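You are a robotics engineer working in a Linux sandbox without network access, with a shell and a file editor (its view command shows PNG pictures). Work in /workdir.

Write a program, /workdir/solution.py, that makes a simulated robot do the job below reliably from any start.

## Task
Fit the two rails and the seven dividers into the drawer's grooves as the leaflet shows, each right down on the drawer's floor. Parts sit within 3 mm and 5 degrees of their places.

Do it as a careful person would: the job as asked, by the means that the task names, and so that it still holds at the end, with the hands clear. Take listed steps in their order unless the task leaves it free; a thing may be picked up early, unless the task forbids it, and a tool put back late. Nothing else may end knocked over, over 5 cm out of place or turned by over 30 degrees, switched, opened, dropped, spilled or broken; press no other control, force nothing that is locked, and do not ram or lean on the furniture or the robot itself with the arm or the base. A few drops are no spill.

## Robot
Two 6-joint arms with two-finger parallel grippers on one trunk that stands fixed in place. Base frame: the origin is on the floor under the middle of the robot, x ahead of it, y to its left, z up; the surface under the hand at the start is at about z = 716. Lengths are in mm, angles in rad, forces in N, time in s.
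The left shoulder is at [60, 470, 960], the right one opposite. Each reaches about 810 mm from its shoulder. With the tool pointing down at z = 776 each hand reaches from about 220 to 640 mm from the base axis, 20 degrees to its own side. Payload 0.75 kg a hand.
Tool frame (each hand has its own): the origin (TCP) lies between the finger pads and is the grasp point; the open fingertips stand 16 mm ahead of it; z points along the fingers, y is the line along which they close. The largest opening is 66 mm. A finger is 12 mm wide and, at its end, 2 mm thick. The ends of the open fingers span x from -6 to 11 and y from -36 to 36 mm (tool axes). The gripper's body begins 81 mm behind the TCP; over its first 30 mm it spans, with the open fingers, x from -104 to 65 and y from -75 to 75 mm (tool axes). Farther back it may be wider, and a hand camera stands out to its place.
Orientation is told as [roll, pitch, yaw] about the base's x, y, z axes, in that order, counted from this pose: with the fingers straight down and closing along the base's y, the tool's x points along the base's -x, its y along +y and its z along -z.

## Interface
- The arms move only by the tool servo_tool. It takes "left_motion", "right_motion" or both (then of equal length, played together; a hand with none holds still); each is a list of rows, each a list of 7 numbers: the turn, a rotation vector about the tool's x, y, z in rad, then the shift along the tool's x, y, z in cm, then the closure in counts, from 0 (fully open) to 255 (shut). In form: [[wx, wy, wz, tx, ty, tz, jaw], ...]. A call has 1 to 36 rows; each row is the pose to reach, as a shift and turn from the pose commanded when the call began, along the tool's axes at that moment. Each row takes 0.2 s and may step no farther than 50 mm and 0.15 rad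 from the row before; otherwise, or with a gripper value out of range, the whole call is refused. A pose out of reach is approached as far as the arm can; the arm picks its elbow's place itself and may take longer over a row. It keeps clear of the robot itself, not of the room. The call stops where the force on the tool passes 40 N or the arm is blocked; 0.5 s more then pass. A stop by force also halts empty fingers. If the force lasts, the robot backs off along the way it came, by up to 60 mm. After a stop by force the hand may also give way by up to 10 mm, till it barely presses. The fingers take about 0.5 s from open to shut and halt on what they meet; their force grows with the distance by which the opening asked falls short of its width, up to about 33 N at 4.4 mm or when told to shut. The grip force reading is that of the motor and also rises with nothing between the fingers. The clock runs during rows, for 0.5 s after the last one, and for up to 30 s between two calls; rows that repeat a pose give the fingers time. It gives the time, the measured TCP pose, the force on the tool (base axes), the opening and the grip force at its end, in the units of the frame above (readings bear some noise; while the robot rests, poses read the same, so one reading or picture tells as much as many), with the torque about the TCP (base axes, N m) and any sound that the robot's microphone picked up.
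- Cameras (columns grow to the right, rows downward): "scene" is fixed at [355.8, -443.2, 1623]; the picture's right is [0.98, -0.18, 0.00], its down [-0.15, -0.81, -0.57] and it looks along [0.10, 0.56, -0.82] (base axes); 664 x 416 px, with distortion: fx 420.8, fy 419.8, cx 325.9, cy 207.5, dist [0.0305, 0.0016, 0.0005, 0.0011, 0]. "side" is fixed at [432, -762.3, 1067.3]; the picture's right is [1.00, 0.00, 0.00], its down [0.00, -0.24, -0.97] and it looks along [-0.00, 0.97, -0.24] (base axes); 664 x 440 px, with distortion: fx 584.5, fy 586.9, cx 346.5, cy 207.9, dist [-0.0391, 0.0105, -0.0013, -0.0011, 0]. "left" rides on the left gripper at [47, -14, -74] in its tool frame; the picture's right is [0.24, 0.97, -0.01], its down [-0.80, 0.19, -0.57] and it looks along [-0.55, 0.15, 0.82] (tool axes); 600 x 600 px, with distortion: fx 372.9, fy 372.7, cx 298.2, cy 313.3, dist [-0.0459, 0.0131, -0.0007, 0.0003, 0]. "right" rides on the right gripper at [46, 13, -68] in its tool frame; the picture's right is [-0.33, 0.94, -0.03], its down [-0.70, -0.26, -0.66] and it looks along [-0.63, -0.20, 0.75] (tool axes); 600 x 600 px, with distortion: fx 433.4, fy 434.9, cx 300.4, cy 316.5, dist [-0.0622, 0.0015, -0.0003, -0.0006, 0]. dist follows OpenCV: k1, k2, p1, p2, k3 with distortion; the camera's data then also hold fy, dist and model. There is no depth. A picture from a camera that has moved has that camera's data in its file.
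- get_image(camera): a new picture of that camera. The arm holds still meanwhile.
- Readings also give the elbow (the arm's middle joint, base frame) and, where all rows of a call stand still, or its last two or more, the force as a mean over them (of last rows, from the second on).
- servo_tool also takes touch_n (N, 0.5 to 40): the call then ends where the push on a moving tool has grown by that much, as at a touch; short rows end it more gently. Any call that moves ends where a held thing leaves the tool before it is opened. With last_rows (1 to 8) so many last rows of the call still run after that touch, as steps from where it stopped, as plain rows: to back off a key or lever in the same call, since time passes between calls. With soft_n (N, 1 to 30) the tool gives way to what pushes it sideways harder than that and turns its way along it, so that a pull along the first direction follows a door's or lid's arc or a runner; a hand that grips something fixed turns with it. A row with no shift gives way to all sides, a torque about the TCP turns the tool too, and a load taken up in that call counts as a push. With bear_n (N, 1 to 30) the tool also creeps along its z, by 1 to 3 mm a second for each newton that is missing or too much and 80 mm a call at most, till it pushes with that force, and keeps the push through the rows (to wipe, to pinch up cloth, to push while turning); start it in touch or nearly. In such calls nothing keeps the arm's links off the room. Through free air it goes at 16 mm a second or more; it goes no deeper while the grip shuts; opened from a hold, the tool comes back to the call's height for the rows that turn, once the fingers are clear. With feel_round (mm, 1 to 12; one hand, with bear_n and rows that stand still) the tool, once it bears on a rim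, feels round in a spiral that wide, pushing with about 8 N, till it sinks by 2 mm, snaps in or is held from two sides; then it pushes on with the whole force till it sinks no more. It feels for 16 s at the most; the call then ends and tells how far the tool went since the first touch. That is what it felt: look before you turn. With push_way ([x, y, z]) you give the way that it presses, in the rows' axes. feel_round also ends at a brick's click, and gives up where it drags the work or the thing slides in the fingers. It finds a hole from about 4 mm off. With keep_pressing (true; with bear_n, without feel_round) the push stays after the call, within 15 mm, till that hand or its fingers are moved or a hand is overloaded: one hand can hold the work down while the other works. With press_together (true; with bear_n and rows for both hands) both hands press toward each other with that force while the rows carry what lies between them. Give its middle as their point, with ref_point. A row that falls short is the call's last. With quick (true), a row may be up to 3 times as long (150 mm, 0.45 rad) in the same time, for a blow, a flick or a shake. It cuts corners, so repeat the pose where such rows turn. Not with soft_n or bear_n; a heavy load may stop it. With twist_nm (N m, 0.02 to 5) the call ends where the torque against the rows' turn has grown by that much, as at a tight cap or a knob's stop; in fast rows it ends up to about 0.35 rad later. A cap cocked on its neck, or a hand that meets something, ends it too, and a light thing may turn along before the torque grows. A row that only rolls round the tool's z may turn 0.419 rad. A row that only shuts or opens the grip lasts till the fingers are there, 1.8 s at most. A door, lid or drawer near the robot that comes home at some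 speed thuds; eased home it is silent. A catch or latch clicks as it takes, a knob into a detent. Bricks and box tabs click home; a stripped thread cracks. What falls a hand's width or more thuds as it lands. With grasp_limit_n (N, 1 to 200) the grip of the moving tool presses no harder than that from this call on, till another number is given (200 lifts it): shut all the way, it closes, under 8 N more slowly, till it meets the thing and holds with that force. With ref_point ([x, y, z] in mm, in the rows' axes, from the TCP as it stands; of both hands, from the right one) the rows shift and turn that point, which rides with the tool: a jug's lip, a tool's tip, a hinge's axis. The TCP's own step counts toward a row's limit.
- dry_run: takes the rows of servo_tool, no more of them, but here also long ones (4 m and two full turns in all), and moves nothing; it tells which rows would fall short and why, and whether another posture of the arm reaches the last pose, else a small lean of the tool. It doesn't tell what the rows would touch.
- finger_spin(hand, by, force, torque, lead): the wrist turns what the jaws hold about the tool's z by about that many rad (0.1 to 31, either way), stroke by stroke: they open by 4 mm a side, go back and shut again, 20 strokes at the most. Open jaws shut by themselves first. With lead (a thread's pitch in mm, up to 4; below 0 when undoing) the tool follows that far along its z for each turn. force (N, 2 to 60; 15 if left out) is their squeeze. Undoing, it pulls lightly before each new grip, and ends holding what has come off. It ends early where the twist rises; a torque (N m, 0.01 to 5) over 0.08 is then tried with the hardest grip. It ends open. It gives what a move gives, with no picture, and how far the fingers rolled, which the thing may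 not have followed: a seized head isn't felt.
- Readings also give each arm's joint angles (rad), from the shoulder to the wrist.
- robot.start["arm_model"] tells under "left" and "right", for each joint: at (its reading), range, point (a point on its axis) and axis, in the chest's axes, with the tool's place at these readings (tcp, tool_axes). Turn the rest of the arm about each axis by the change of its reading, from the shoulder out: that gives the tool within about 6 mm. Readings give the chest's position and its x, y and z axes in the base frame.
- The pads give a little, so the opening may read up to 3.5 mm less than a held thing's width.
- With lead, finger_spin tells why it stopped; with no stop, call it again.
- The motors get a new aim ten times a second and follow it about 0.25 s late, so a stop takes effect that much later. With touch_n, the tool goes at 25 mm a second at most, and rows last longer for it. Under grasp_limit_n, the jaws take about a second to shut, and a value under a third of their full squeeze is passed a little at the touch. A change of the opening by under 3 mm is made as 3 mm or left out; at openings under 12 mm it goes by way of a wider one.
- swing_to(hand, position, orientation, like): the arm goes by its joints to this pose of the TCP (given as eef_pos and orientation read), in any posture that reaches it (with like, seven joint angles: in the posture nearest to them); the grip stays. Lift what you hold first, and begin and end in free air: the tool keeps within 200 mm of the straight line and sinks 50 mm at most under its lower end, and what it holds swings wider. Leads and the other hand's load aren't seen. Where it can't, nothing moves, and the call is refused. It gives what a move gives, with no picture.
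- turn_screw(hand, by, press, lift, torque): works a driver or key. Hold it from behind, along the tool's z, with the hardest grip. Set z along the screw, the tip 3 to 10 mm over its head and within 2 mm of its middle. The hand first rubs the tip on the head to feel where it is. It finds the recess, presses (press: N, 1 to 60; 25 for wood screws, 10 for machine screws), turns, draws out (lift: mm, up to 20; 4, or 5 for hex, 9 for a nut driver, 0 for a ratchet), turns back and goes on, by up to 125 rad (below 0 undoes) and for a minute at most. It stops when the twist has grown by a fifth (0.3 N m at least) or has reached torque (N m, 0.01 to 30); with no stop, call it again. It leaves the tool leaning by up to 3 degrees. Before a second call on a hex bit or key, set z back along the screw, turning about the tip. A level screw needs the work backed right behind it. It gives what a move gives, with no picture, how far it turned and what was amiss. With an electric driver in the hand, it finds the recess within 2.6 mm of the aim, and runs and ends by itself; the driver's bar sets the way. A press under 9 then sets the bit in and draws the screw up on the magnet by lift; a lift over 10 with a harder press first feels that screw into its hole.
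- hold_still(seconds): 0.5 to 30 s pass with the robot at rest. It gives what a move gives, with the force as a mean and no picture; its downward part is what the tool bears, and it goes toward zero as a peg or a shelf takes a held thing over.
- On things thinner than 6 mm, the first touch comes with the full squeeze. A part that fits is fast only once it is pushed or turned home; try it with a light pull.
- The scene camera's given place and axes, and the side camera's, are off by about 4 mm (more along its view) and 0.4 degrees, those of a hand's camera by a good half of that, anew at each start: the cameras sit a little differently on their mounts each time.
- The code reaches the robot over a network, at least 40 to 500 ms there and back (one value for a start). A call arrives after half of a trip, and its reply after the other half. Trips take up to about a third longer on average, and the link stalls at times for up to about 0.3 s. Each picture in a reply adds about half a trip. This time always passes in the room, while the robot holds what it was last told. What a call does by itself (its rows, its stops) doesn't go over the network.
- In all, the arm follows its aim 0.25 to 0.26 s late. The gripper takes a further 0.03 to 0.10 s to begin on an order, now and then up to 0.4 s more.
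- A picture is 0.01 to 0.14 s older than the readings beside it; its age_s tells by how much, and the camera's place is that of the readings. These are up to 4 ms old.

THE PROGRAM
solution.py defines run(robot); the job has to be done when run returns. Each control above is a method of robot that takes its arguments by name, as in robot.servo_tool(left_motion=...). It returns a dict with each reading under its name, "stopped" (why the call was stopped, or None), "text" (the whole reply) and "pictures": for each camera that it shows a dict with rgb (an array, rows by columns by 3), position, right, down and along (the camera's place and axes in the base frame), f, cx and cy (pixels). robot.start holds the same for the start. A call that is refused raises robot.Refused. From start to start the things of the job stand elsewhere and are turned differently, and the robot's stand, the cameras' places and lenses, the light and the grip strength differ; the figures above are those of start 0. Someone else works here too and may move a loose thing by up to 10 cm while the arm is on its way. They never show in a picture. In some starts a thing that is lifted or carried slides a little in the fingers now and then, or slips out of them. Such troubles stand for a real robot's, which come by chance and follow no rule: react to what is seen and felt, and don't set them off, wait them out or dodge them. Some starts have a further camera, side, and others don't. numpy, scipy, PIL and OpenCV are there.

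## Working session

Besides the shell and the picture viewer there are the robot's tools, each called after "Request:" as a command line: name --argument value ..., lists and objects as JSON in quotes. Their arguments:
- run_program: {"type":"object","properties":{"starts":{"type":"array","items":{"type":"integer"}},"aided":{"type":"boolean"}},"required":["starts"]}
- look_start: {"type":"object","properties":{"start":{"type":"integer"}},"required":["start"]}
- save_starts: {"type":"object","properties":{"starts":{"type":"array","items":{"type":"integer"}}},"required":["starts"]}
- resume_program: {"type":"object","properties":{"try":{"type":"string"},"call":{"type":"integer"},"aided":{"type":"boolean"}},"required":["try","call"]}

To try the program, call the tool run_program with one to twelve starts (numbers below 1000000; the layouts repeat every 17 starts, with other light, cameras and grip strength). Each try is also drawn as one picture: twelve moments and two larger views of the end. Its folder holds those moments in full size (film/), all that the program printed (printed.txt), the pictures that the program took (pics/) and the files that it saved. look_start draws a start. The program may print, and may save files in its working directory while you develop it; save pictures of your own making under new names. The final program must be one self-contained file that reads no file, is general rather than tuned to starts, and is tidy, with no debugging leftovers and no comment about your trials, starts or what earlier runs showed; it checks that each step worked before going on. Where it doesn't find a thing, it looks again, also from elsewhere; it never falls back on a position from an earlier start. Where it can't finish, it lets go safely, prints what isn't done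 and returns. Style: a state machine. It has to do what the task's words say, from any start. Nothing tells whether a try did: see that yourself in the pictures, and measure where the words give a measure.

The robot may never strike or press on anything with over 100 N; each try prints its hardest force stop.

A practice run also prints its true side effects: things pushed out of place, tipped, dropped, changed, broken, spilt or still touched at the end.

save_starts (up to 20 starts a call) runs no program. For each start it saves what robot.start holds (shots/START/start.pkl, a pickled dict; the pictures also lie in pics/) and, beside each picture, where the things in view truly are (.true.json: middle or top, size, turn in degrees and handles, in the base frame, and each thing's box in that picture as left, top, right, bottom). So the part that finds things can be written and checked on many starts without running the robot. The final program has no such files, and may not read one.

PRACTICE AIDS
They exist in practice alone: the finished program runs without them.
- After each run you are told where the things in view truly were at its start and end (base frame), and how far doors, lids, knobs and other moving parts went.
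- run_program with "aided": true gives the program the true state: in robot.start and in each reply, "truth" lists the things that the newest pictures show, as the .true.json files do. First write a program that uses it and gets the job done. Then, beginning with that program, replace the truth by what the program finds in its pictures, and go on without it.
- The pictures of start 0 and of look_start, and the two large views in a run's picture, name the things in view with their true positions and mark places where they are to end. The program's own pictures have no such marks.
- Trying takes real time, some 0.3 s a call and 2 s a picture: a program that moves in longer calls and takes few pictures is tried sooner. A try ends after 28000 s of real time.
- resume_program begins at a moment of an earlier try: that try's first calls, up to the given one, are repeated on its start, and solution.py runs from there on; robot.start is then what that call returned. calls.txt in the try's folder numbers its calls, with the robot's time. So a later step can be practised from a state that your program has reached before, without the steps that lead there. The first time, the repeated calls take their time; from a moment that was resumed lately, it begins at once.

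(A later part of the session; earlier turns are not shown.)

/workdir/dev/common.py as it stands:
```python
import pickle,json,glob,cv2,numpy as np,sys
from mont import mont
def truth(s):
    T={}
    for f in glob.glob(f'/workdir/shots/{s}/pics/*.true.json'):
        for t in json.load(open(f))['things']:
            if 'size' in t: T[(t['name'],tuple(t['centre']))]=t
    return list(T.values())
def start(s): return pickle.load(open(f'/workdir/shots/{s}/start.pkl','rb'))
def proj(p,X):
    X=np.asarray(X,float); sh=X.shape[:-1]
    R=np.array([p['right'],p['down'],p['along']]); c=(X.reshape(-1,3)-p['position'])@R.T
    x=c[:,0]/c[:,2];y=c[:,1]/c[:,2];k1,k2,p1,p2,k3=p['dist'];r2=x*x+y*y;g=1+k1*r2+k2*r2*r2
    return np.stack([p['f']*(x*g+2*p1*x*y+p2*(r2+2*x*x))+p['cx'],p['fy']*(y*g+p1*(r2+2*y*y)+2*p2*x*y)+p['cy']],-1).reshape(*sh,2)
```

```bash
cd /workdir && rm -f view/a.png; ./py dev/ov.py 011_118 417:s 011_110 246:s 247:s 011_109 358:s 359:s 011_116 355:s 2>&1 | tail -3;  ./lg 11 116 416 503 | grep -v "miss\|STATE" | cut -c1-150
```

```text
[416 885s] width 5.30
[421 901s] feet [-0.71 2.66 74.6 -0.71 2.68 74.57] over rims [15.07 25.12] in hand [ -0.82 0.34 0.07 -13.46 5.55 1.86] True
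[424 904s] feet [ 3.43 1.74 59.1 3.42 1.39 59.46] over rims [-0.43 10.01] in hand [ -0.73 0.38 0.15 -14.64 6.61 1.8 ] True
[430 914s] feet [ 2.04 3.97 59.33 2.03 3.8 58.15] over rims [-0.2 8.7] in hand [ -0.44 0.32 0.6 -17.91 18.47 5.04] True
[433 920s] jolt medium 0.64 0.79 [ -0.66 0.21 0.22 18.77 6.04 -12.59]
[433 920s] feet [-1.45 4.49 59.04 -1.52 2.95 55.99] over rims [-0.49 6.54] in hand [-1.5 0.57 1.76 -0.66 49.1 -7.25] True
[436 927s] feet [-0.19 2.71 60.15 -0.55 2.19 52.56] over rims [0.61 3.11] in hand [ -0.7 0.91 5.15 -19.15 144.94 -9.79] True
[438 934s] jolt medium 0.40 0.65 [ 0.26 -0.53 -3.97 3.88 -80.01 -6.55]
[439 934s] feet [ 5.69 -0.71 46.23 5.42 -0.66 52.76] over rims [-13.3 3.31] in hand [ -0.72 0.46 1.22 -15.97 52.13 1.83] True
[439 934s] IN medium 0 4
[440 939s] slid [ 2.28 3.52 49.18 2.28 3.28 50.09]
[443 942s] feet [ 0.13 3.13 49.73 0.13 3.06 49.38] over rims [-9.8 -0.08] in hand [ 0.53 0.34 0.91 -23.2 46.47 5.11] True
[445 949s] jolt medium 0.55 0.68 [ 2.5 -0.64 1.09 -32.08 -14.24 16.54]
[446 949s] feet [ 2.45 3.2 50.74 2.44 4.3 50.7 ] over rims [-8.79 1.25] in hand [ 3.34 0.11 1.84 -54.61 33.74 22.45] True
[448 958s] jolt medium 0.28 0.57 [ 3.97 -0.59 1.81 -55.45 17.9 43.38]
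[449 958s] feet [ 4.29 8.04 54.66 4.18 9.89 50.74] over rims [-4.87 1.29] in hand [ 7.77 -0.04 3.64 -110.53 66.85 48.19] True
[452 970s] jolt medium 0.36 0.55 [ 4.87 0.66 2.95 -47.3 -13.69 32.52]
[453 970s] feet [ 6.54 9.98 52.6 6.52 11.8 52.22] over rims [-6.94 2.76] in hand [ 12.34 0.59 5.45 -151.75 52.71 83.71] True
[453 970s] MISSED medium 1
[454 974s] TROUBLE the left arm was stopped: None
[462 987s] feet [-0.99 0.81 72.16 -0.99 0.64 71.92] over rims [12.63 22.47] in hand [ 12.39 0.58 5.48 -151.8 52.4 83.68] False
[465 996s] jolt medium 0.11 0.46 [ -7.71 1.54 -6.64 93.49 -125.2 -52.16]
[466 996s] jolt medium 0.48 0.63 [ 0.41 0.45 0.13 40.06 -7.48 -40.07]
[466 996s] feet [-2.69 9.31 59.46 -3.76 1.25 69.7 ] over rims [-0.07 20.26] in hand [ 4.56 0.35 -0.93 -14.59 -80.89 2.43] True
[469 1001s] feet [-1.26 1.62 69.64 -1.29 1.41 67.65] over rims [10.11 18.2 ] in hand [ 4.31 0.41 -0.42 -18.81 -59.77 1.25] True
[473 1007s] feet [ 2.84 0.99 52.59 2.84 1.17 52.46] over rims [-6.94 3.01] in hand [ 4.51 0.43 -0.22 -23.68 -54.73 2.35] True
[473 1007s] IN medium 0 0
[474 1010s] slid [ 1.94 3.23 52.02 1.94 3.35 52.24]
[477 1013s] jolt medium 0.62 0.74 [ 0.52 -0.15 1.96 4. 26.88 4.08]
[477 1013s] feet [ 2.68 8.04 53.22 2.64 7.68 50.79] over rims [-6.31 1.34] in hand [ 5.56 0.31 1.51 -26.64 -36.11 6.36] True
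[480 1020s] feet [ 3.7 11.98 47.57 3.65 11.08 50.33] over rims [-11.96 0.88] in hand [ 6.2 0.21 -0.52 -26.53 -85.04 9.32] True
[483 1031s] jolt medium 0.52 0.75 [ 0.12 -0.65 -2.57 6.88 -69.27 -18.99]
[484 1031s] jolt medium 0.33 0.57 [ 7.41 0.13 -1.63 18.08 -97.04 31.65]
[484 1031s] feet [12.8 13.51 40.93 12.08 12.37 51.61] over rims [-18.6 2.16] in hand [ 13.45 0.19 -0.99 -2.55 -231.91 20.28] True
[487 1046s] jolt medium 0.08 0.38 [ -4.03 0.21 7.71 -21.55 292.12 -19.67]
[488 1046s] feet [-10.98 2.6 64.82 -14.68 0.68 40.81] over rims [ 5.28 -8.64] in hand [ 7.45 0.53 5.25 -19.23 59.14 -2.45] True
[488 1046s] IN medium 1 4
[490 1055s] jolt medium 0.36 0.61 [ 0.27 -0.39 2.3 -6.37 84.5 -5.26]
[491 1055s] feet [-7.26 4.01 91.25 -7.94 4.55 80.89] over rims [31.72 31.44] in hand [ 7.74 0.63 7.92 -19.64 139.82 -1.71] True
[491 1055s] ROCK medium 6
[495 1066s] feet [ 4.19 -3.9 63.3 4.19 -3.77 62.8 ] over rims [ 3.77 13.35] in hand [ 7.38 0.52 6.76 -18.1 115.96 -1.69] True
[495 1066s] ROCK medium 12
[498 1072s] feet [ 2.63 -2.49 62.8 2.62 -2.49 61.35] over rims [ 3.27 11.9 ] in hand [ 7.51 0.52 6.65 -19.29 109.18 -0.92] True
[498 1072s] ROCK medium 20
[501 1079s] feet [ 0.62 -2.25 67.77 0.58 -2.22 65.06] over rims [ 8.24 15.61] in hand [ 7.38 0.54 6.69 -17.75 110.25 -2.05] True
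[501 1079s] STUCK
[502 1082s] TROUBLE the left arm does not reach
```

View /workdir/view/a.png

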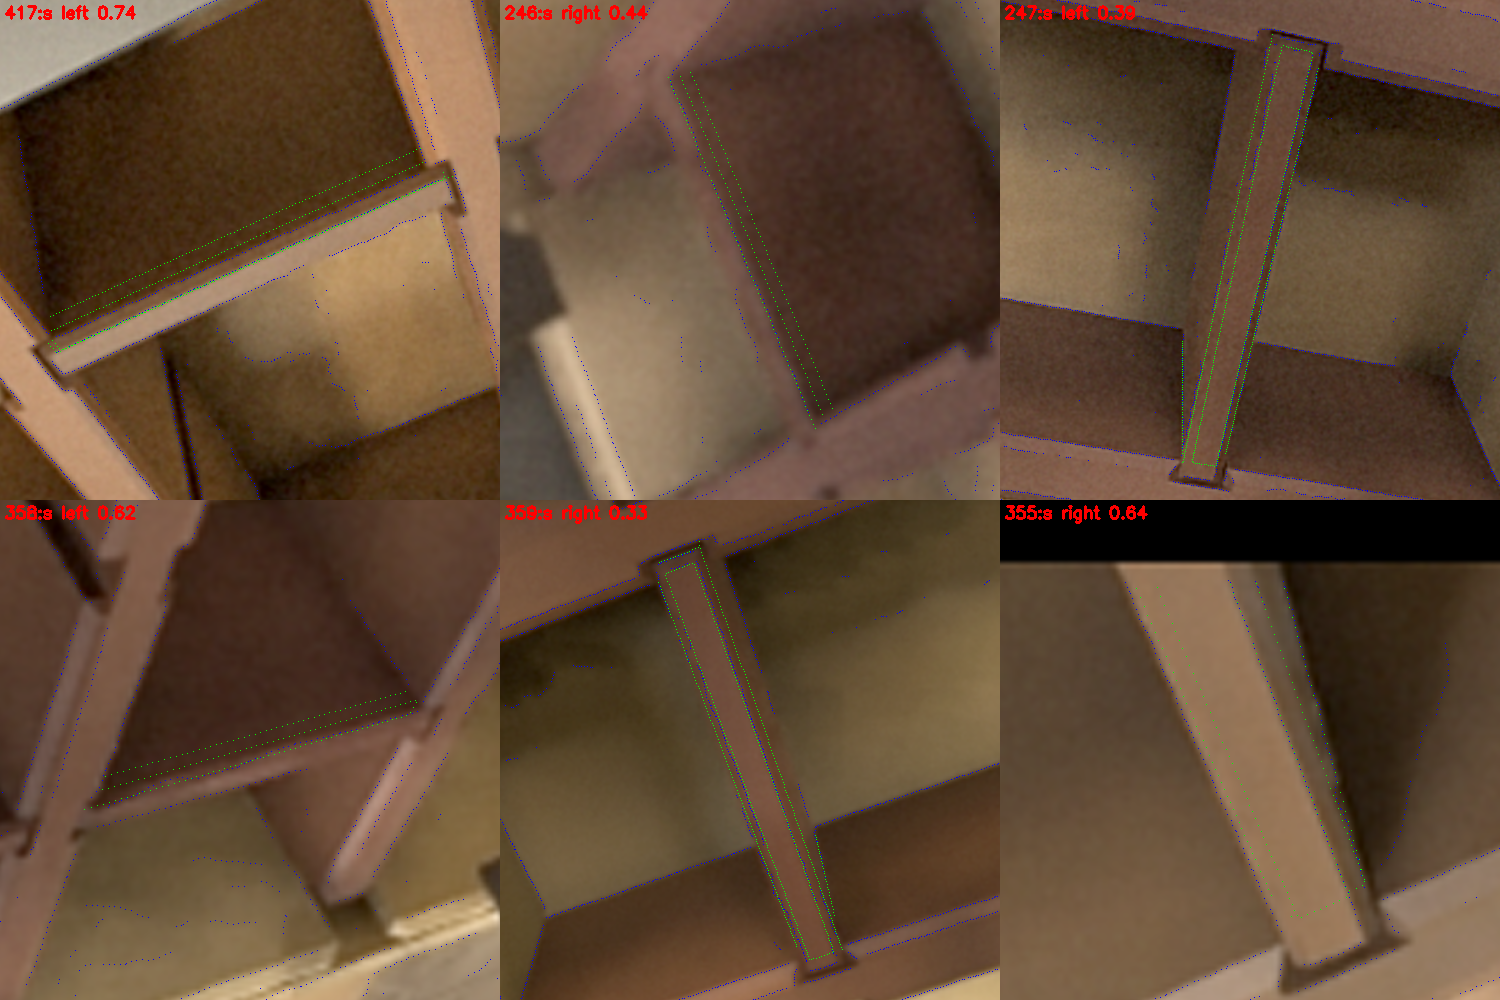

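```bash
cd /workdir && wc -l src/* && cat src/1_base.py src/3_arm.py
```

```text
  338 src/1_base.py
  263 src/2_vision.py
  285 src/3_arm.py
  236 src/4_world.py
  160 src/5_plan.py
  406 src/6_job.py
 1688 total
"""Fits two grooved rails and seven dividers into the grooves of a drawer.

One Kalman filter holds the places of the drawer and the parts together with the errors of the arms
and cameras; it is fed by matching edge models to the pictures. One arm sets each part in while the
other watches. A part that no single arm can both fetch and fit is stood on the robot's deck and
taken up anew. The job itself is the state machine in class Job.

Lengths are in mm, angles in rad. A pose is a 4 x 4 matrix; a twist is a shift and a rotation vector.
"""
import itertools
from collections import Counter, namedtuple
from functools import cached_property, lru_cache

import cv2
import numpy as np
from scipy.spatial import cKDTree
from scipy.spatial.transform import Rotation

# The kit at its nominal size; its true scale is measured. The drawer's frame has its origin on the
# board under the drawer's middle, y toward the drawer's front and x across it, away from the robot.
# A part's frame has its origin in the part's middle, x along it and z up.
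HALF_WIDTH, HALF_LENGTH = 123.3, 147.95         # to the bottoms of the walls' grooves
WALL, WALL_TOP, FLOOR = 8.3, 67.8, 9.8
BOARD = (163.5, 433.2, 13.5)                    # half width, half length, thickness
PITCH, GROOVE, RAIL_GROOVE = 48.18, 6.62, 12.05
RAIL_X, RAIL_CORE = (-24.07, 41.44), 2.98
RAMP, RAMP_DROP = 2.8, 7.0                      # the lead-in at the top of the end walls
HEIGHT = 48.18
SIZES = {"rail": (295.2, 11.55, HEIGHT), "long": (95.5, 6.05, HEIGHT),
         "short": (58.9, 6.05, HEIGHT), "medium": (78.2, 6.05, HEIGHT)}

# The leaflet's steps: kind of part, lane (from the robot's side) and groove (from the drawer's front).
LEAFLET = (("rail", 1, None), ("rail", 0, None), ("long", 0, 2), ("long", 0, 5), ("short", 1, 1),
           ("short", 1, 3), ("short", 1, 5), ("medium", 2, 2), ("medium", 2, 4))

TABLE_ABOUT = 716.0
DECK_TOP, DECK_FRONT = 833.0, 175.0             # the robot's own platform between its arms
OPEN = 65.9

RANDOM = np.random.default_rng(0)


class Dropped(Exception):
    """The part has left the fingers."""


class Hindered(Exception):
    """A motion cannot be made."""


# ------------------------------------------------------------------------------------------ poses

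def pose(shift=(0, 0, 0), turn=(0, 0, 0)):
    result = np.eye(4)
    result[:3, :3] = cv2.Rodrigues(np.array(turn, float))[0]
    result[:3, 3] = shift
    return result


def pose_from_axes(position, axes):
    left, _, right = np.linalg.svd(np.transpose(axes))
    result = pose(position)
    result[:3, :3] = left @ right
    return result


def inverse(place):
    result = np.eye(4)
    result[:3, :3] = place[:3, :3].T
    result[:3, 3] = -place[:3, 3] @ place[:3, :3]
    return result


def apply(place, points):
    return np.asarray(points) @ place[:3, :3].T + place[:3, 3]


def raised(place, height):
    return pose((0, 0, height)) @ place


def twist(place):
    return np.r_[place[:3, 3], Rotation.from_matrix(place[:3, :3]).as_rotvec()]


def twisted(place, by):
    return place @ pose(by[:3], by[3:])


def adjoint(place):
    result = np.zeros((6, 6))
    result[:3, :3] = result[3:, 3:] = place[:3, :3]
    result[:3, 3:] = np.cross(place[:3, 3], place[:3, :3].T).T
    return result


def unit(vectors):
    return vectors / (np.linalg.norm(vectors, axis=-1, keepdims=True) + 1e-12)


HALF_TURNS = (pose(), pose(turn=(0, 0, np.pi)))


# ----------------------------------------------------------------------------------------- shapes

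def corners(low, high):
    return np.array(list(itertools.product(*zip(low, high))), float)


def lattice(block, spacing):
    """Points all over the surface of a block that is given by its eight corners."""
    block = block.reshape(2, 2, 2, 3)
    shares = []
    for axis in range(3):
        length = np.linalg.norm(np.diff(block, axis=axis), axis=-1).max()
        share = np.linspace(0, 1, int(np.ceil(length / spacing)) + 1)
        shares.append(np.c_[1 - share, share])
    points = np.einsum("ai,bj,ck,ijkx->abcx", *shares, block)
    outside = np.ones(points.shape[:3], bool)
    outside[1:-1, 1:-1, 1:-1] = False
    return points[outside]


def first_hits(eye, points, boxes):
    """For each point, at what multiple of the way from the eye a box is met; all in the boxes' frame."""
    rays = (points - eye).astype(np.float32)
    rays[np.abs(rays) < 1e-6] = 1e-6
    low, high = (boxes[:, 0] + 0.03 - eye).astype(np.float32), (boxes[:, 1] - 0.03 - eye).astype(np.float32)
    enter, leave = np.float32(0), np.float32(np.inf)
    for axis in range(3):
        a, b = low[:, axis] / rays[:, axis, None], high[:, axis] / rays[:, axis, None]
        enter, leave = np.maximum(enter, np.minimum(a, b)), np.minimum(leave, np.maximum(a, b))
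    return np.where(enter < leave, enter, np.inf).min(1, initial=np.inf)


def unscreened(points, screens):
    """Which points show from the origin; screens are pairs of a pose and boxes in its frame."""
    shown = np.ones(len(points), bool)
    for place, boxes in screens:
        back = inverse(place)
        shown[shown] = first_hits(back[:3, 3], apply(back, points[shown]), boxes) >= 1
    return shown


class Shape:
    """Edges to match, solids that hide edges, and the coarser boxes that an arm must keep off.

    A plain shape is all of one colour: its creases show poorly, and no other edges show on its faces.
    """

    def __init__(self, plain=False):
        self.plain = plain
        self.edges, self.solids, self.bulk = np.empty((0, 2, 3)), np.empty((0, 2, 3)), np.empty((0, 2, 3))

    def add_line(self, *points):
        self.edges = np.r_[self.edges, list(zip(points, points[1:]))]

    def add_solid(self, a, b):
        self.solids = np.r_[self.solids, [np.sort([a, b], axis=0)]]

    def add_bulk(self, a, b):
        self.bulk = np.r_[self.bulk, [np.sort([a, b], axis=0)]]

    def add_frame(self, low, high):
        for a, b in itertools.combinations(np.unique(corners(low, high), axis=0), 2):
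            if np.count_nonzero(a - b) == 1:
                self.add_line(a, b)

    def add_block(self, low, high):
        self.add_frame(low, high)
        self.add_solid(low, high)
        self.add_bulk(low, high)

    def add_grooved_face(self, axis, root, face, half, grooves, width, foot, top, chamfer):
        """The chamfered lands between upright grooves, standing out from root to face along an axis."""
        def point(depth, along, z):
            return (along, depth, z) if axis else (depth, along, z)

        crest, shoulder = face + np.sign(root - face) * chamfer, top - chamfer
        ends = [-half] + [groove + side * width / 2 for groove in grooves for side in (-1, 1)] + [half]
        for a, b in zip(ends[::2], ends[1::2]):
            self.add_frame(point(face, a, foot), point(face, b, shoulder))
            self.add_line(point(crest, a + chamfer, top), point(crest, b - chamfer, top))
            for end, inset in ((a, a + chamfer), (b, b - chamfer)):
                if abs(end) < half:
                    self.add_line(point(root, end, foot), point(root, end, shoulder), point(face, end, shoulder),
                                  point(crest, inset, top), point(root, inset, top))
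            self.add_solid(point(root, a, foot), point(face, b, shoulder))
            self.add_solid(point(root, a + chamfer, shoulder - 1), point(crest, b - chamfer, top))


def drawer_shape():
    shape = Shape()
    width, length = HALF_WIDTH + WALL, HALF_LENGTH + WALL
    side_face, end_face = HALF_WIDTH - 2.82, HALF_LENGTH - 3.56
    shape.add_frame((-width, -length, 0), (width, length, WALL_TOP))
    mouth = np.array([HALF_WIDTH + 0.7, HALF_LENGTH + RAMP, WALL_TOP])
    shape.add_frame(mouth * (-1, -1, 1), mouth)
    shape.add_solid((-width, -length, 0), (width, length, FLOOR))
    shape.add_bulk((-width, -length, 0), (width, length, FLOOR))
    shape.add_block((-143.9, length, 0), (143.9, length + 18, 96.3))
    shape.add_bulk((-16, length, 32), (16, length + 46, 64))
    shape.add_block(np.negative(BOARD), (*BOARD[:2], 0))
    for side in (-1, 1):
        shape.add_solid((side * HALF_WIDTH, -length, 0), (side * width, length, WALL_TOP))
        shape.add_solid((-width, side * HALF_LENGTH, 0), (width, side * length, WALL_TOP - RAMP_DROP))
        shape.add_solid((-width, side * (HALF_LENGTH + RAMP), 0), (width, side * length, WALL_TOP))
        shape.add_bulk((side * side_face, -length, 0), (side * width, length, WALL_TOP))
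        shape.add_bulk((-width, side * end_face, 0), (width, side * length, WALL_TOP))
        shape.add_grooved_face(0, side * HALF_WIDTH, side * side_face, HALF_LENGTH,
                               PITCH * np.arange(-2, 3), GROOVE, FLOOR, WALL_TOP, 1.8)
        shape.add_grooved_face(1, side * HALF_LENGTH, side * end_face, HALF_WIDTH,
                               RAIL_X, RAIL_GROOVE, FLOOR, WALL_TOP, 1.8)
    return shape


def part_shape(kind):
    shape = Shape(plain=True)
    half = np.array(SIZES[kind]) / 2
    if kind != "rail":
        shoulder, crest = half - (0, 0, 1.2), half - (1.2, 1.2, 0)
        shape.add_frame(-half, shoulder)
        shape.add_frame(crest * (-1, -1, 1), crest)
        shape.add_solid(-half, shoulder)
        shape.add_solid(crest * (-1, -1, 0), crest)
        shape.add_bulk(-half, half)
        return shape
    length, face, top = half
    grooves = PITCH * np.arange(-2, 3)
    shape.add_solid((1.5 - length, -RAIL_CORE, -top), (length - 1.5, RAIL_CORE, top))
    shape.add_bulk(-half, half)
    for side in (-1, 1):
        shape.add_grooved_face(1, side * RAIL_CORE, side * face, length, grooves, GROOVE, -top, top, 1.5)
        for inset, z in ((0, -top), (0, top - 1.5), (1.5, top)):
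            shape.add_line((side * (length - inset), inset - face, z), (side * (length - inset), face - inset, z))
        for groove in grooves:
            shape.add_line((groove - GROOVE / 2, side * RAIL_CORE, top), (groove + GROOVE / 2, side * RAIL_CORE, top))
    return shape


def fingers_shape(opening):
    """The outline of the open fingers as a hand's camera sees it, in the tool's frame."""
    shape = Shape()
    for side in (-1, 1):
        points = (np.array([(-21.5, 5.17, -40), (-1.35, -0.42, 16.1), (8.35, -0.42, 16.1), (8.35, 1.78, 16.1),
                            (14.46, 14.7, -14)]) + (0, opening / 2, 0)) * (1, side, 1)
        shape.add_line(*points[:3])
        shape.add_line(*points[3:])
    return shape


SHAPES = {kind: part_shape(kind) for kind in SIZES}


# --------------------------------------------------------------------------------------- estimate

class Belief:
    """An extended Kalman filter. Its members keep their own means and own a span of the state each."""

    SIZE = 128

    def __init__(self):
        self.covariance = np.zeros((self.SIZE, self.SIZE))
        self.members = []

    def enrol(self, member, spread):
        first = self.members[-1].span.stop if self.members else 0
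        member.span = slice(first, first + len(spread))
        self.members.append(member)
        self.loosen(member, spread)

    def loosen(self, member, spread, keep=1.0):
        """Scales the member's errors by keep and adds new ones to them."""
        keep = np.broadcast_to(keep, len(spread))
        self.covariance[member.span] *= keep[:, None]
        self.covariance[:, member.span] *= keep
        self.covariance[member.span, member.span] += np.diag(np.square(spread))

    def fuse(self, predict, fit):
        """Takes in a fitted pose; predict gives the expected pose and its derivative by the state."""
        done = np.zeros(self.SIZE)
        for _ in range(3):
            expected, slope = predict()
            cross = self.covariance @ slope.T
            gain = cross @ np.linalg.inv(np.eye(6) + fit.information @ slope @ cross)
            step = gain @ (fit.information @ (twist(inverse(expected) @ fit.view) + slope @ done) + fit.pull)
            for member in self.members:
                member.correct((step - done)[member.span])
            done = step
        self.covariance -= gain @ fit.information @ cross.T
        self.covariance = (self.covariance + self.covariance.T) / 2


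class Scale:
    """The kit's true size over its nominal one."""

    def __init__(self, belief):
        self.value = 1.0
        belief.enrol(self, [0.03])

    def correct(self, step):
        self.value *= np.exp(step[0])


class Frame:
    """An uncertain pose on a parent: another frame, an arm's tool, or None for the robot's base."""

    def __init__(self, belief):
        self.belief, self.parent, self.local = belief, None, pose()
        belief.enrol(self, np.zeros(6))

    def put(self, parent, local, spread):
        self.parent, self.local = parent, local
        self.belief.loosen(self, spread, keep=0.0)

    def loosen(self, spread):
        self.belief.loosen(self, spread)

    def correct(self, step):
        self.local = twisted(self.local, step)

    @property
    def place(self):
        return self.parent.place @ self.local if self.parent else self.local

    def slope(self):
        """The derivative of the frame's twist in the base frame by the state."""
        result = self.parent.slope() if self.parent else np.zeros((6, Belief.SIZE))
        result[:, self.span] = adjoint(self.place)
        return result


class Body(Frame):
    def __init__(self, belief, kind, shape):
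        super().__init__(belief)
        self.kind, self.shape, self.known = kind, shape, False


# ------------------------------------------------------------------------------------------- arms

Obstacles = namedtuple("Obstacles", "turns shifts halves margins")


def obstacles_from(items):
    """Packs triples of a pose, boxes in its frame and the margin to keep from them."""
    backs, halves, margins = [], [], []
    for place, boxes, margin in items:
        for low, high in np.asarray(boxes, float):
            backs.append(inverse(place @ pose((low + high) / 2)))
            halves.append((high - low) / 2)
            margins.append(margin)
    backs = np.float32(backs)
    return Obstacles(backs[:, :3, :3], backs[:, :3, 3:], np.float32(halves)[..., None], np.float32(margins)[:, None])


def gaps_to(obstacles, points):
    """Each point's distance from the nearest obstacle, less that obstacle's margin."""
    beyond = np.maximum(np.abs(obstacles.turns @ np.float32(points.T) + obstacles.shifts) - obstacles.halves, 0)
    return (np.sqrt((beyond * beyond).sum(1)) - obstacles.margins).min(0)


@lru_cache(maxsize=None)
def finger_clouds(opening):
    """The fingers as convex clouds of points in the tool's frame."""
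    sections = ((16, -2, 8.5, 2), (-14, -12.5, 15, 14.7), (-40, -21, 22, 24), (-48, -23, 29, 27), (-81, -24, 29, 27))
    clouds = []
    for side, pair in itertools.product((-1, 1), zip(sections, sections[1:])):
        block = [(x, side * (opening / 2 + y), z) for z, back, front, thick in pair
                 for x in (back, front) for y in (0, thick)]
        clouds.append(lattice(np.array(block), 6 if pair[0][0] > 0 else 12))
    return clouds


class Arm:
    """An arm's geometry, the errors of its readings, and its motion.

    Its joints are waist, shoulder, elbow, forearm roll, wrist bend and wrist roll. The true angles
    differ from those read by an offset, a sag under the arm's weight and a play that comes and goes.
    """

    AXES = (2, 1, 1, 0, 1, 0)
    FLANGE = pose(turn=(0, np.pi / 2, 0))
    LOWEST, HIGHEST = np.array([(-2.55, -2.35, 0.19, -2.85, 0.15, -3.0), (2.55, -0.154, 2.65, 2.85, 2.17, 3.0)])
    MARGINS = np.array([0.15, 0.02, 0.11, 0.15, 0.15, 0.15])
    PLAY = np.array([1.0, 1.0, 1.2, 2.0, 1.5, 2.5]) * 1e-3
    SCATTER = np.array([1.2, 2.0, 3.0, 2.5, 3.0, 2.5]) * 1e-3
    LEAST_STEP = np.array([0.6, 0.6, 0.8, 1.5, 1.5, 2.5]) * 1e-3
    FINGERTIP = np.array([2.5, 0, 16])

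    def __init__(self, robot, side, belief):
        self.robot, self.side, self.belief = robot, side, belief
        model = robot.start["arm_model"][side]
        pivots = np.array([*model["point"], model["tcp"]])[[1, 3, 5, 7]] + np.round(robot.start["chest position"])
        upper, fore, self.hand_length = np.linalg.norm(np.diff(pivots, axis=0), axis=1)
        self.shoulder, self.lengths = pivots[0], (upper, fore)
        self.start_place = pose_from_axes(pivots[3], model["tool_axes"])
        self.errors = np.zeros((3, 6))
        belief.enrol(self, np.r_[.025, .02, .02, .05, .05, .05, 0, .002, .002, .008, .008, .008, self.PLAY])
        self.camera = Camera(belief, side, robot.start["pictures"][side], self)
        self.read = self.solve(self.start_place)
        self.opening, self.closure, self.held, self.aim = robot.start[side + "_grip_width"], 0.0, None, None
        lens = self.camera.mount[:3, 3]
        self.links = ((1, [[(0, -45, -35), (upper + 30, 45, 85)]], 50),
                      (2, [[(0, -40, -30), (fore + 20, 40, 30)]], 40),
                      (6, [[(-24, -75, -112), (24, 75, -81)], [(-32, -40, -200), (32, 40, -112)],
                           [(-115, -30, -160), (-24, 30, -88)], [lens - (16, 16, 26), lens + (22, 16, 6)]], 18))
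        self.link_clouds = [(link, lattice(corners(*box), spacing))
                            for link, boxes, spacing in self.links for box in boxes]
        # How far each joint's aim must lead it: by its load, by friction against its heading, and a rest.
        self.heading = np.zeros(6)
        self.lead = np.c_[np.zeros(6), [.004, .009, .008, .004, .0015, .004], np.zeros(6)]
        self.lead_covariance = np.tile(np.diag([.002, .003, .003]) ** 2, (6, 1, 1))

    # geometry

    def frames(self, joints):
        """The poses of the six links and of the tool."""
        offsets = (0, 0, *self.lengths, 0, 0)
        result = [pose(self.shoulder)]
        for angle, axis, offset in zip(joints, self.AXES, offsets):
            result.append(result[-1] @ pose((offset, 0, 0), [angle * (k == axis) for k in range(3)]))
        return np.array([*result[1:], result[-1] @ pose((self.hand_length, 0, 0)) @ self.FLANGE])

    def tool(self, joints):
        return self.frames(joints)[6]

    def solve(self, place, least_bend=0.0):
        """The joint angles for a pose of the tool, or for the nearest one with the elbow bent so far."""
        upper, fore = self.lengths
        x, y, z = wrist = place[:3, 3] - self.hand_length * place[:3, 2] - self.shoulder
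        elbow = np.arccos(np.clip((wrist @ wrist - upper ** 2 - fore ** 2) / (2 * upper * fore), -1, np.cos(least_bend)))
        waist = np.arctan2(y, x)
        lift = -np.arctan2(z, np.hypot(x, y)) - np.arctan2(fore * np.sin(elbow), upper + fore * np.cos(elbow))
        rest = pose(turn=(0, -lift - elbow, 0)) @ pose(turn=(0, 0, -waist)) @ place @ self.FLANGE.T
        return np.array([waist, lift, elbow, np.arctan2(rest[1, 0], -rest[2, 0]),
                         np.arccos(np.clip(rest[0, 0], -1, 1)), np.arctan2(rest[0, 1], rest[0, 2])])

    def spare(self, joints):
        """How far each joint is from its nearer stop, in comfortable margins."""
        read = joints - self.errors[0]
        return np.minimum(read - self.LOWEST, self.HIGHEST - read) / self.MARGINS

    def reach(self, place, spare=0.0):
        """The true joint angles for a pose of the tool, or None where it is beyond the arm."""
        joints = self.solve(place)
        return joints if self.spare(joints).min() > spare else None

    def loads(self, joints):
        """The torques of the arm's own weight, in N m."""
        frames = self.frames(joints)
        result = np.zeros(6)
        for weight, link, centre in ((7.8, 1, (200, 0, 0)), (7.3, 2, (180, 0, 0)), (8.8, 6, (-12, 0, -120))):
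            for joint, axis in enumerate(self.AXES[:link + 1]):
                lever = apply(frames[link], centre) - frames[joint, :3, 3]
                result[joint] += weight * (lever[0] * frames[joint, 1, axis] - lever[1] * frames[joint, 0, axis])
        return result / 1000

    def clouds(self, joints, opening):
        """The fingers and the other links as two lists of convex clouds of points in the base frame."""
        frames = self.frames(joints)
        return ([apply(frames[6], cloud) for cloud in finger_clouds(round(opening))],
                [apply(frames[link], cloud) for link, cloud in self.link_clouds])

    def boxes(self, joints):
        """The arm as pairs of a pose and boxes in its frame."""
        frames = self.frames(joints)
        fingers = [(cloud.min(0), cloud.max(0)) for cloud in finger_clouds(round(self.opening))]
        return [(frames[6], np.array(fingers))] + [(frames[link], np.array(boxes)) for link, boxes, _ in self.links]

    def clearance(self, joints, opening, obstacles, cargo=None):
        """The least room between the obstacles and the arm; cargo are further points on the tool."""
        fingers, links = self.clouds(joints, opening)
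        if cargo is not None:
            fingers.append(apply(self.tool(joints), cargo))
        return min(gaps_to(obstacles, np.concatenate(fingers)).min() - 1.5,
                   gaps_to(obstacles, np.concatenate(links)).min() - 6)

    # estimate

    def error(self, joints):
        return self.errors[0] + self.errors[1] * self.loads(joints) + self.errors[2]

    @property
    def joints(self):
        return self.read + self.errors[0] + self.errors[1] * self.read_loads + self.errors[2]

    @cached_property
    def read_loads(self):
        return self.loads(self.read)

    @property
    def place(self):
        return self.tool(self.joints)

    def slope(self):
        frames = self.frames(self.joints)
        axes = frames[range(6), :3, self.AXES]
        by_joint = np.c_[np.cross(frames[:6, :3, 3], axes), axes].T
        result = np.zeros((6, Belief.SIZE))
        result[:, self.span] = np.c_[by_joint, by_joint * self.read_loads, by_joint]
        return result

    def correct(self, step):
        self.errors += step.reshape(3, 6)

    def note_place(self, place):
        """Takes in a reading of the tool's pose. The farther the arm went, the more its play changed."""
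        read = self.solve(place)
        keep = np.exp(-np.sqrt(np.abs(read - self.read).max() / 0.6))
        self.errors[2] *= keep
        self.belief.loosen(self, np.r_[np.zeros(12), self.PLAY * np.sqrt(1 - keep ** 2)], np.repeat([1, 1, keep], 6))
        self.read, self.read_loads = read, self.loads(read + self.errors[0])

    def stated(self, reply):
        turn = Rotation.from_euler("xyz", reply[self.side + "_orientation"]).as_rotvec()
        return pose(reply[self.side + "_eef_pos"], turn) @ pose(turn=(0, np.pi, 0))

    def note(self, reply):
        self.note_place(self.stated(reply))
        self.opening = reply[self.side + "_grip_width"]

    # motion

    def take_aim(self):
        """Rows count from the commanded pose; this makes it known, by commanding the present one."""
        reply = self.robot.hold_still(seconds=0.5)
        self.aim = self.stated(reply)
        try:
            reply = self.robot.swing_to(hand=self.side, position=reply[self.side + "_eef_pos"],
                                        orientation=reply[self.side + "_orientation"],
                                        like=reply[self.side + "_joint angles"])
        except self.robot.Refused:
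            log('swing refused')  #dbg
            self.lead_covariance[:, 2, 2] += 0.02 ** 2
        self.note(reply)

    def send(self, aims):
        """Plays the aims, one a row, at the present closure."""
        while aims:
            steps = np.array([twist(inverse(self.aim) @ aim) for aim in aims[:36]])
            count = 1 + np.argmax(np.r_[np.linalg.norm(np.diff(steps[:, 3:], axis=0), axis=1), 1] > 0.148)
            rows = [np.r_[step[3:], step[:3] / 10, self.closure].tolist() for step in steps[:count]]
            last, aims = aims[count - 1], aims[count:]
            try:
                reply = self.robot.servo_tool(**{self.side + "_motion": rows})
            except self.robot.Refused as refusal:
                raise Hindered(f"a motion was refused: {refusal}") from refusal
            self.note(reply)
            astray = np.linalg.norm(self.stated(reply)[:3, 3] - last[:3, 3]) > 50
            self.aim = None if reply["stopped"] or astray or "out of reach" in reply["text"] else last
            if self.held and self.opening < 1.5:
                raise Dropped(f"the {self.held.kind} part slipped out of the {self.side} hand")
            if self.aim is None:
                raise Hindered(f"the {self.side} arm was stopped: {reply['stopped']}")

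    def play(self, knots, pace):
        """Moves the aim through these joint angles at up to pace mm a row, easing in and out."""
        knots = np.clip(knots, self.LOWEST, self.HIGHEST)
        path = np.concatenate([np.linspace(a, b, int(np.abs(b - a).max() / 0.03) + 2) for a, b in zip(knots, knots[1:])])
        tools = [self.tool(joints) for joints in path]
        moves = np.array([twist(inverse(a) @ b) for a, b in zip(tools, tools[1:])])
        lengths = np.max([np.linalg.norm(moves[:, :3], axis=1), 330 * np.linalg.norm(moves[:, 3:], axis=1),
                          250 * np.abs(np.diff(path, axis=0)).max(1)], axis=0)
        marks, gone, aims = np.r_[0, np.cumsum(lengths + 1e-9)], 0.0, []
        while gone < marks[-1]:
            gone += min(pace, 12 + gone, max(0.7, (marks[-1] - gone) / 2))
            aims.append(self.tool([np.interp(gone, marks, angles) for angles in path.T]))
        self.send(aims)

    def lead_terms(self, read):
        return np.c_[self.loads(read), self.heading, np.ones(6)]

    def learn_lead(self, travel):
        """Updates the lead of the joints that have just slid freely."""
        self.heading = np.where(self.heading, self.heading, np.sign(travel) * (np.abs(travel) > 0.002))
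        terms = self.lead_terms(self.read)
        self.lead_covariance[:, 2, 2] += np.clip(0.01 * np.abs(travel).max(), 0.0005, 0.002) ** 2
        cross = np.einsum("jab,jb->ja", self.lead_covariance, terms) * np.abs(self.heading)[:, None]
        gain = cross / ((cross * terms).sum(1) + self.SCATTER ** 2)[:, None]
        self.lead += gain * (self.solve(self.aim) - self.read - (self.lead * terms).sum(1))[:, None]
        self.lead_covariance -= gain[:, :, None] * cross[:, None]

    def drive(self, waypoints, pace, free=True):
        """Goes through true joint angles; free tells that nothing is touched on the way."""
        if self.aim is None:
            self.take_aim()
        origin = here = self.read
        knots, self.heading = [self.solve(self.aim)], np.zeros(6)
        for waypoint in waypoints:
            step = waypoint - self.error(waypoint) - here
            step *= (np.abs(step) > self.LEAST_STEP) | (step * self.heading > 0)
            self.heading = np.where(step, np.sign(step), self.heading)
            knots += [read + (self.lead * self.lead_terms(read)).sum(1) for read in (here, here + step)]
            here = here + step
        self.play(knots, pace)
        rec('drive', side=self.side, origin=origin, goal=here, aim=self.solve(self.aim), read=self.read, heading=self.heading, lead=self.lead.copy(), free=free, err=self.tool(self.read)[:3, 3] - self.tool(here)[:3, 3])  #dbg
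        if free:
            self.learn_lead(self.read - origin)

    def glide(self, *places, pace=10.0, free=True):
        """Moves the tool along straight lines through the given poses."""
        waypoints, here, straightest = [], self.place, self.LOWEST[2] + self.errors[0, 2] + 0.02
        for place in places:
            step = twist(inverse(here) @ place)
            count = int(np.linalg.norm(step * (1, 1, 1, 200, 200, 200)) / pace) + 1
            waypoints += [self.solve(twisted(here, step * k / count), straightest) for k in range(1, count + 1)]
            here = place
        self.drive(waypoints, 1.5 * pace, free)

    def settle(self, place, within):
        """Goes to a pose in free air, and corrects until the tool is that near."""
        for _ in range(3):
            self.glide(place)
            if np.linalg.norm(twist(inverse(self.place) @ place) * (1, 1, 1, 60, 60, 60)) < within:
                return

    def grip(self, opening):
        if self.aim is None:
            self.take_aim()
        self.closure = 255 * (1 - opening / OPEN)
        self.send([self.aim] * 3)
```

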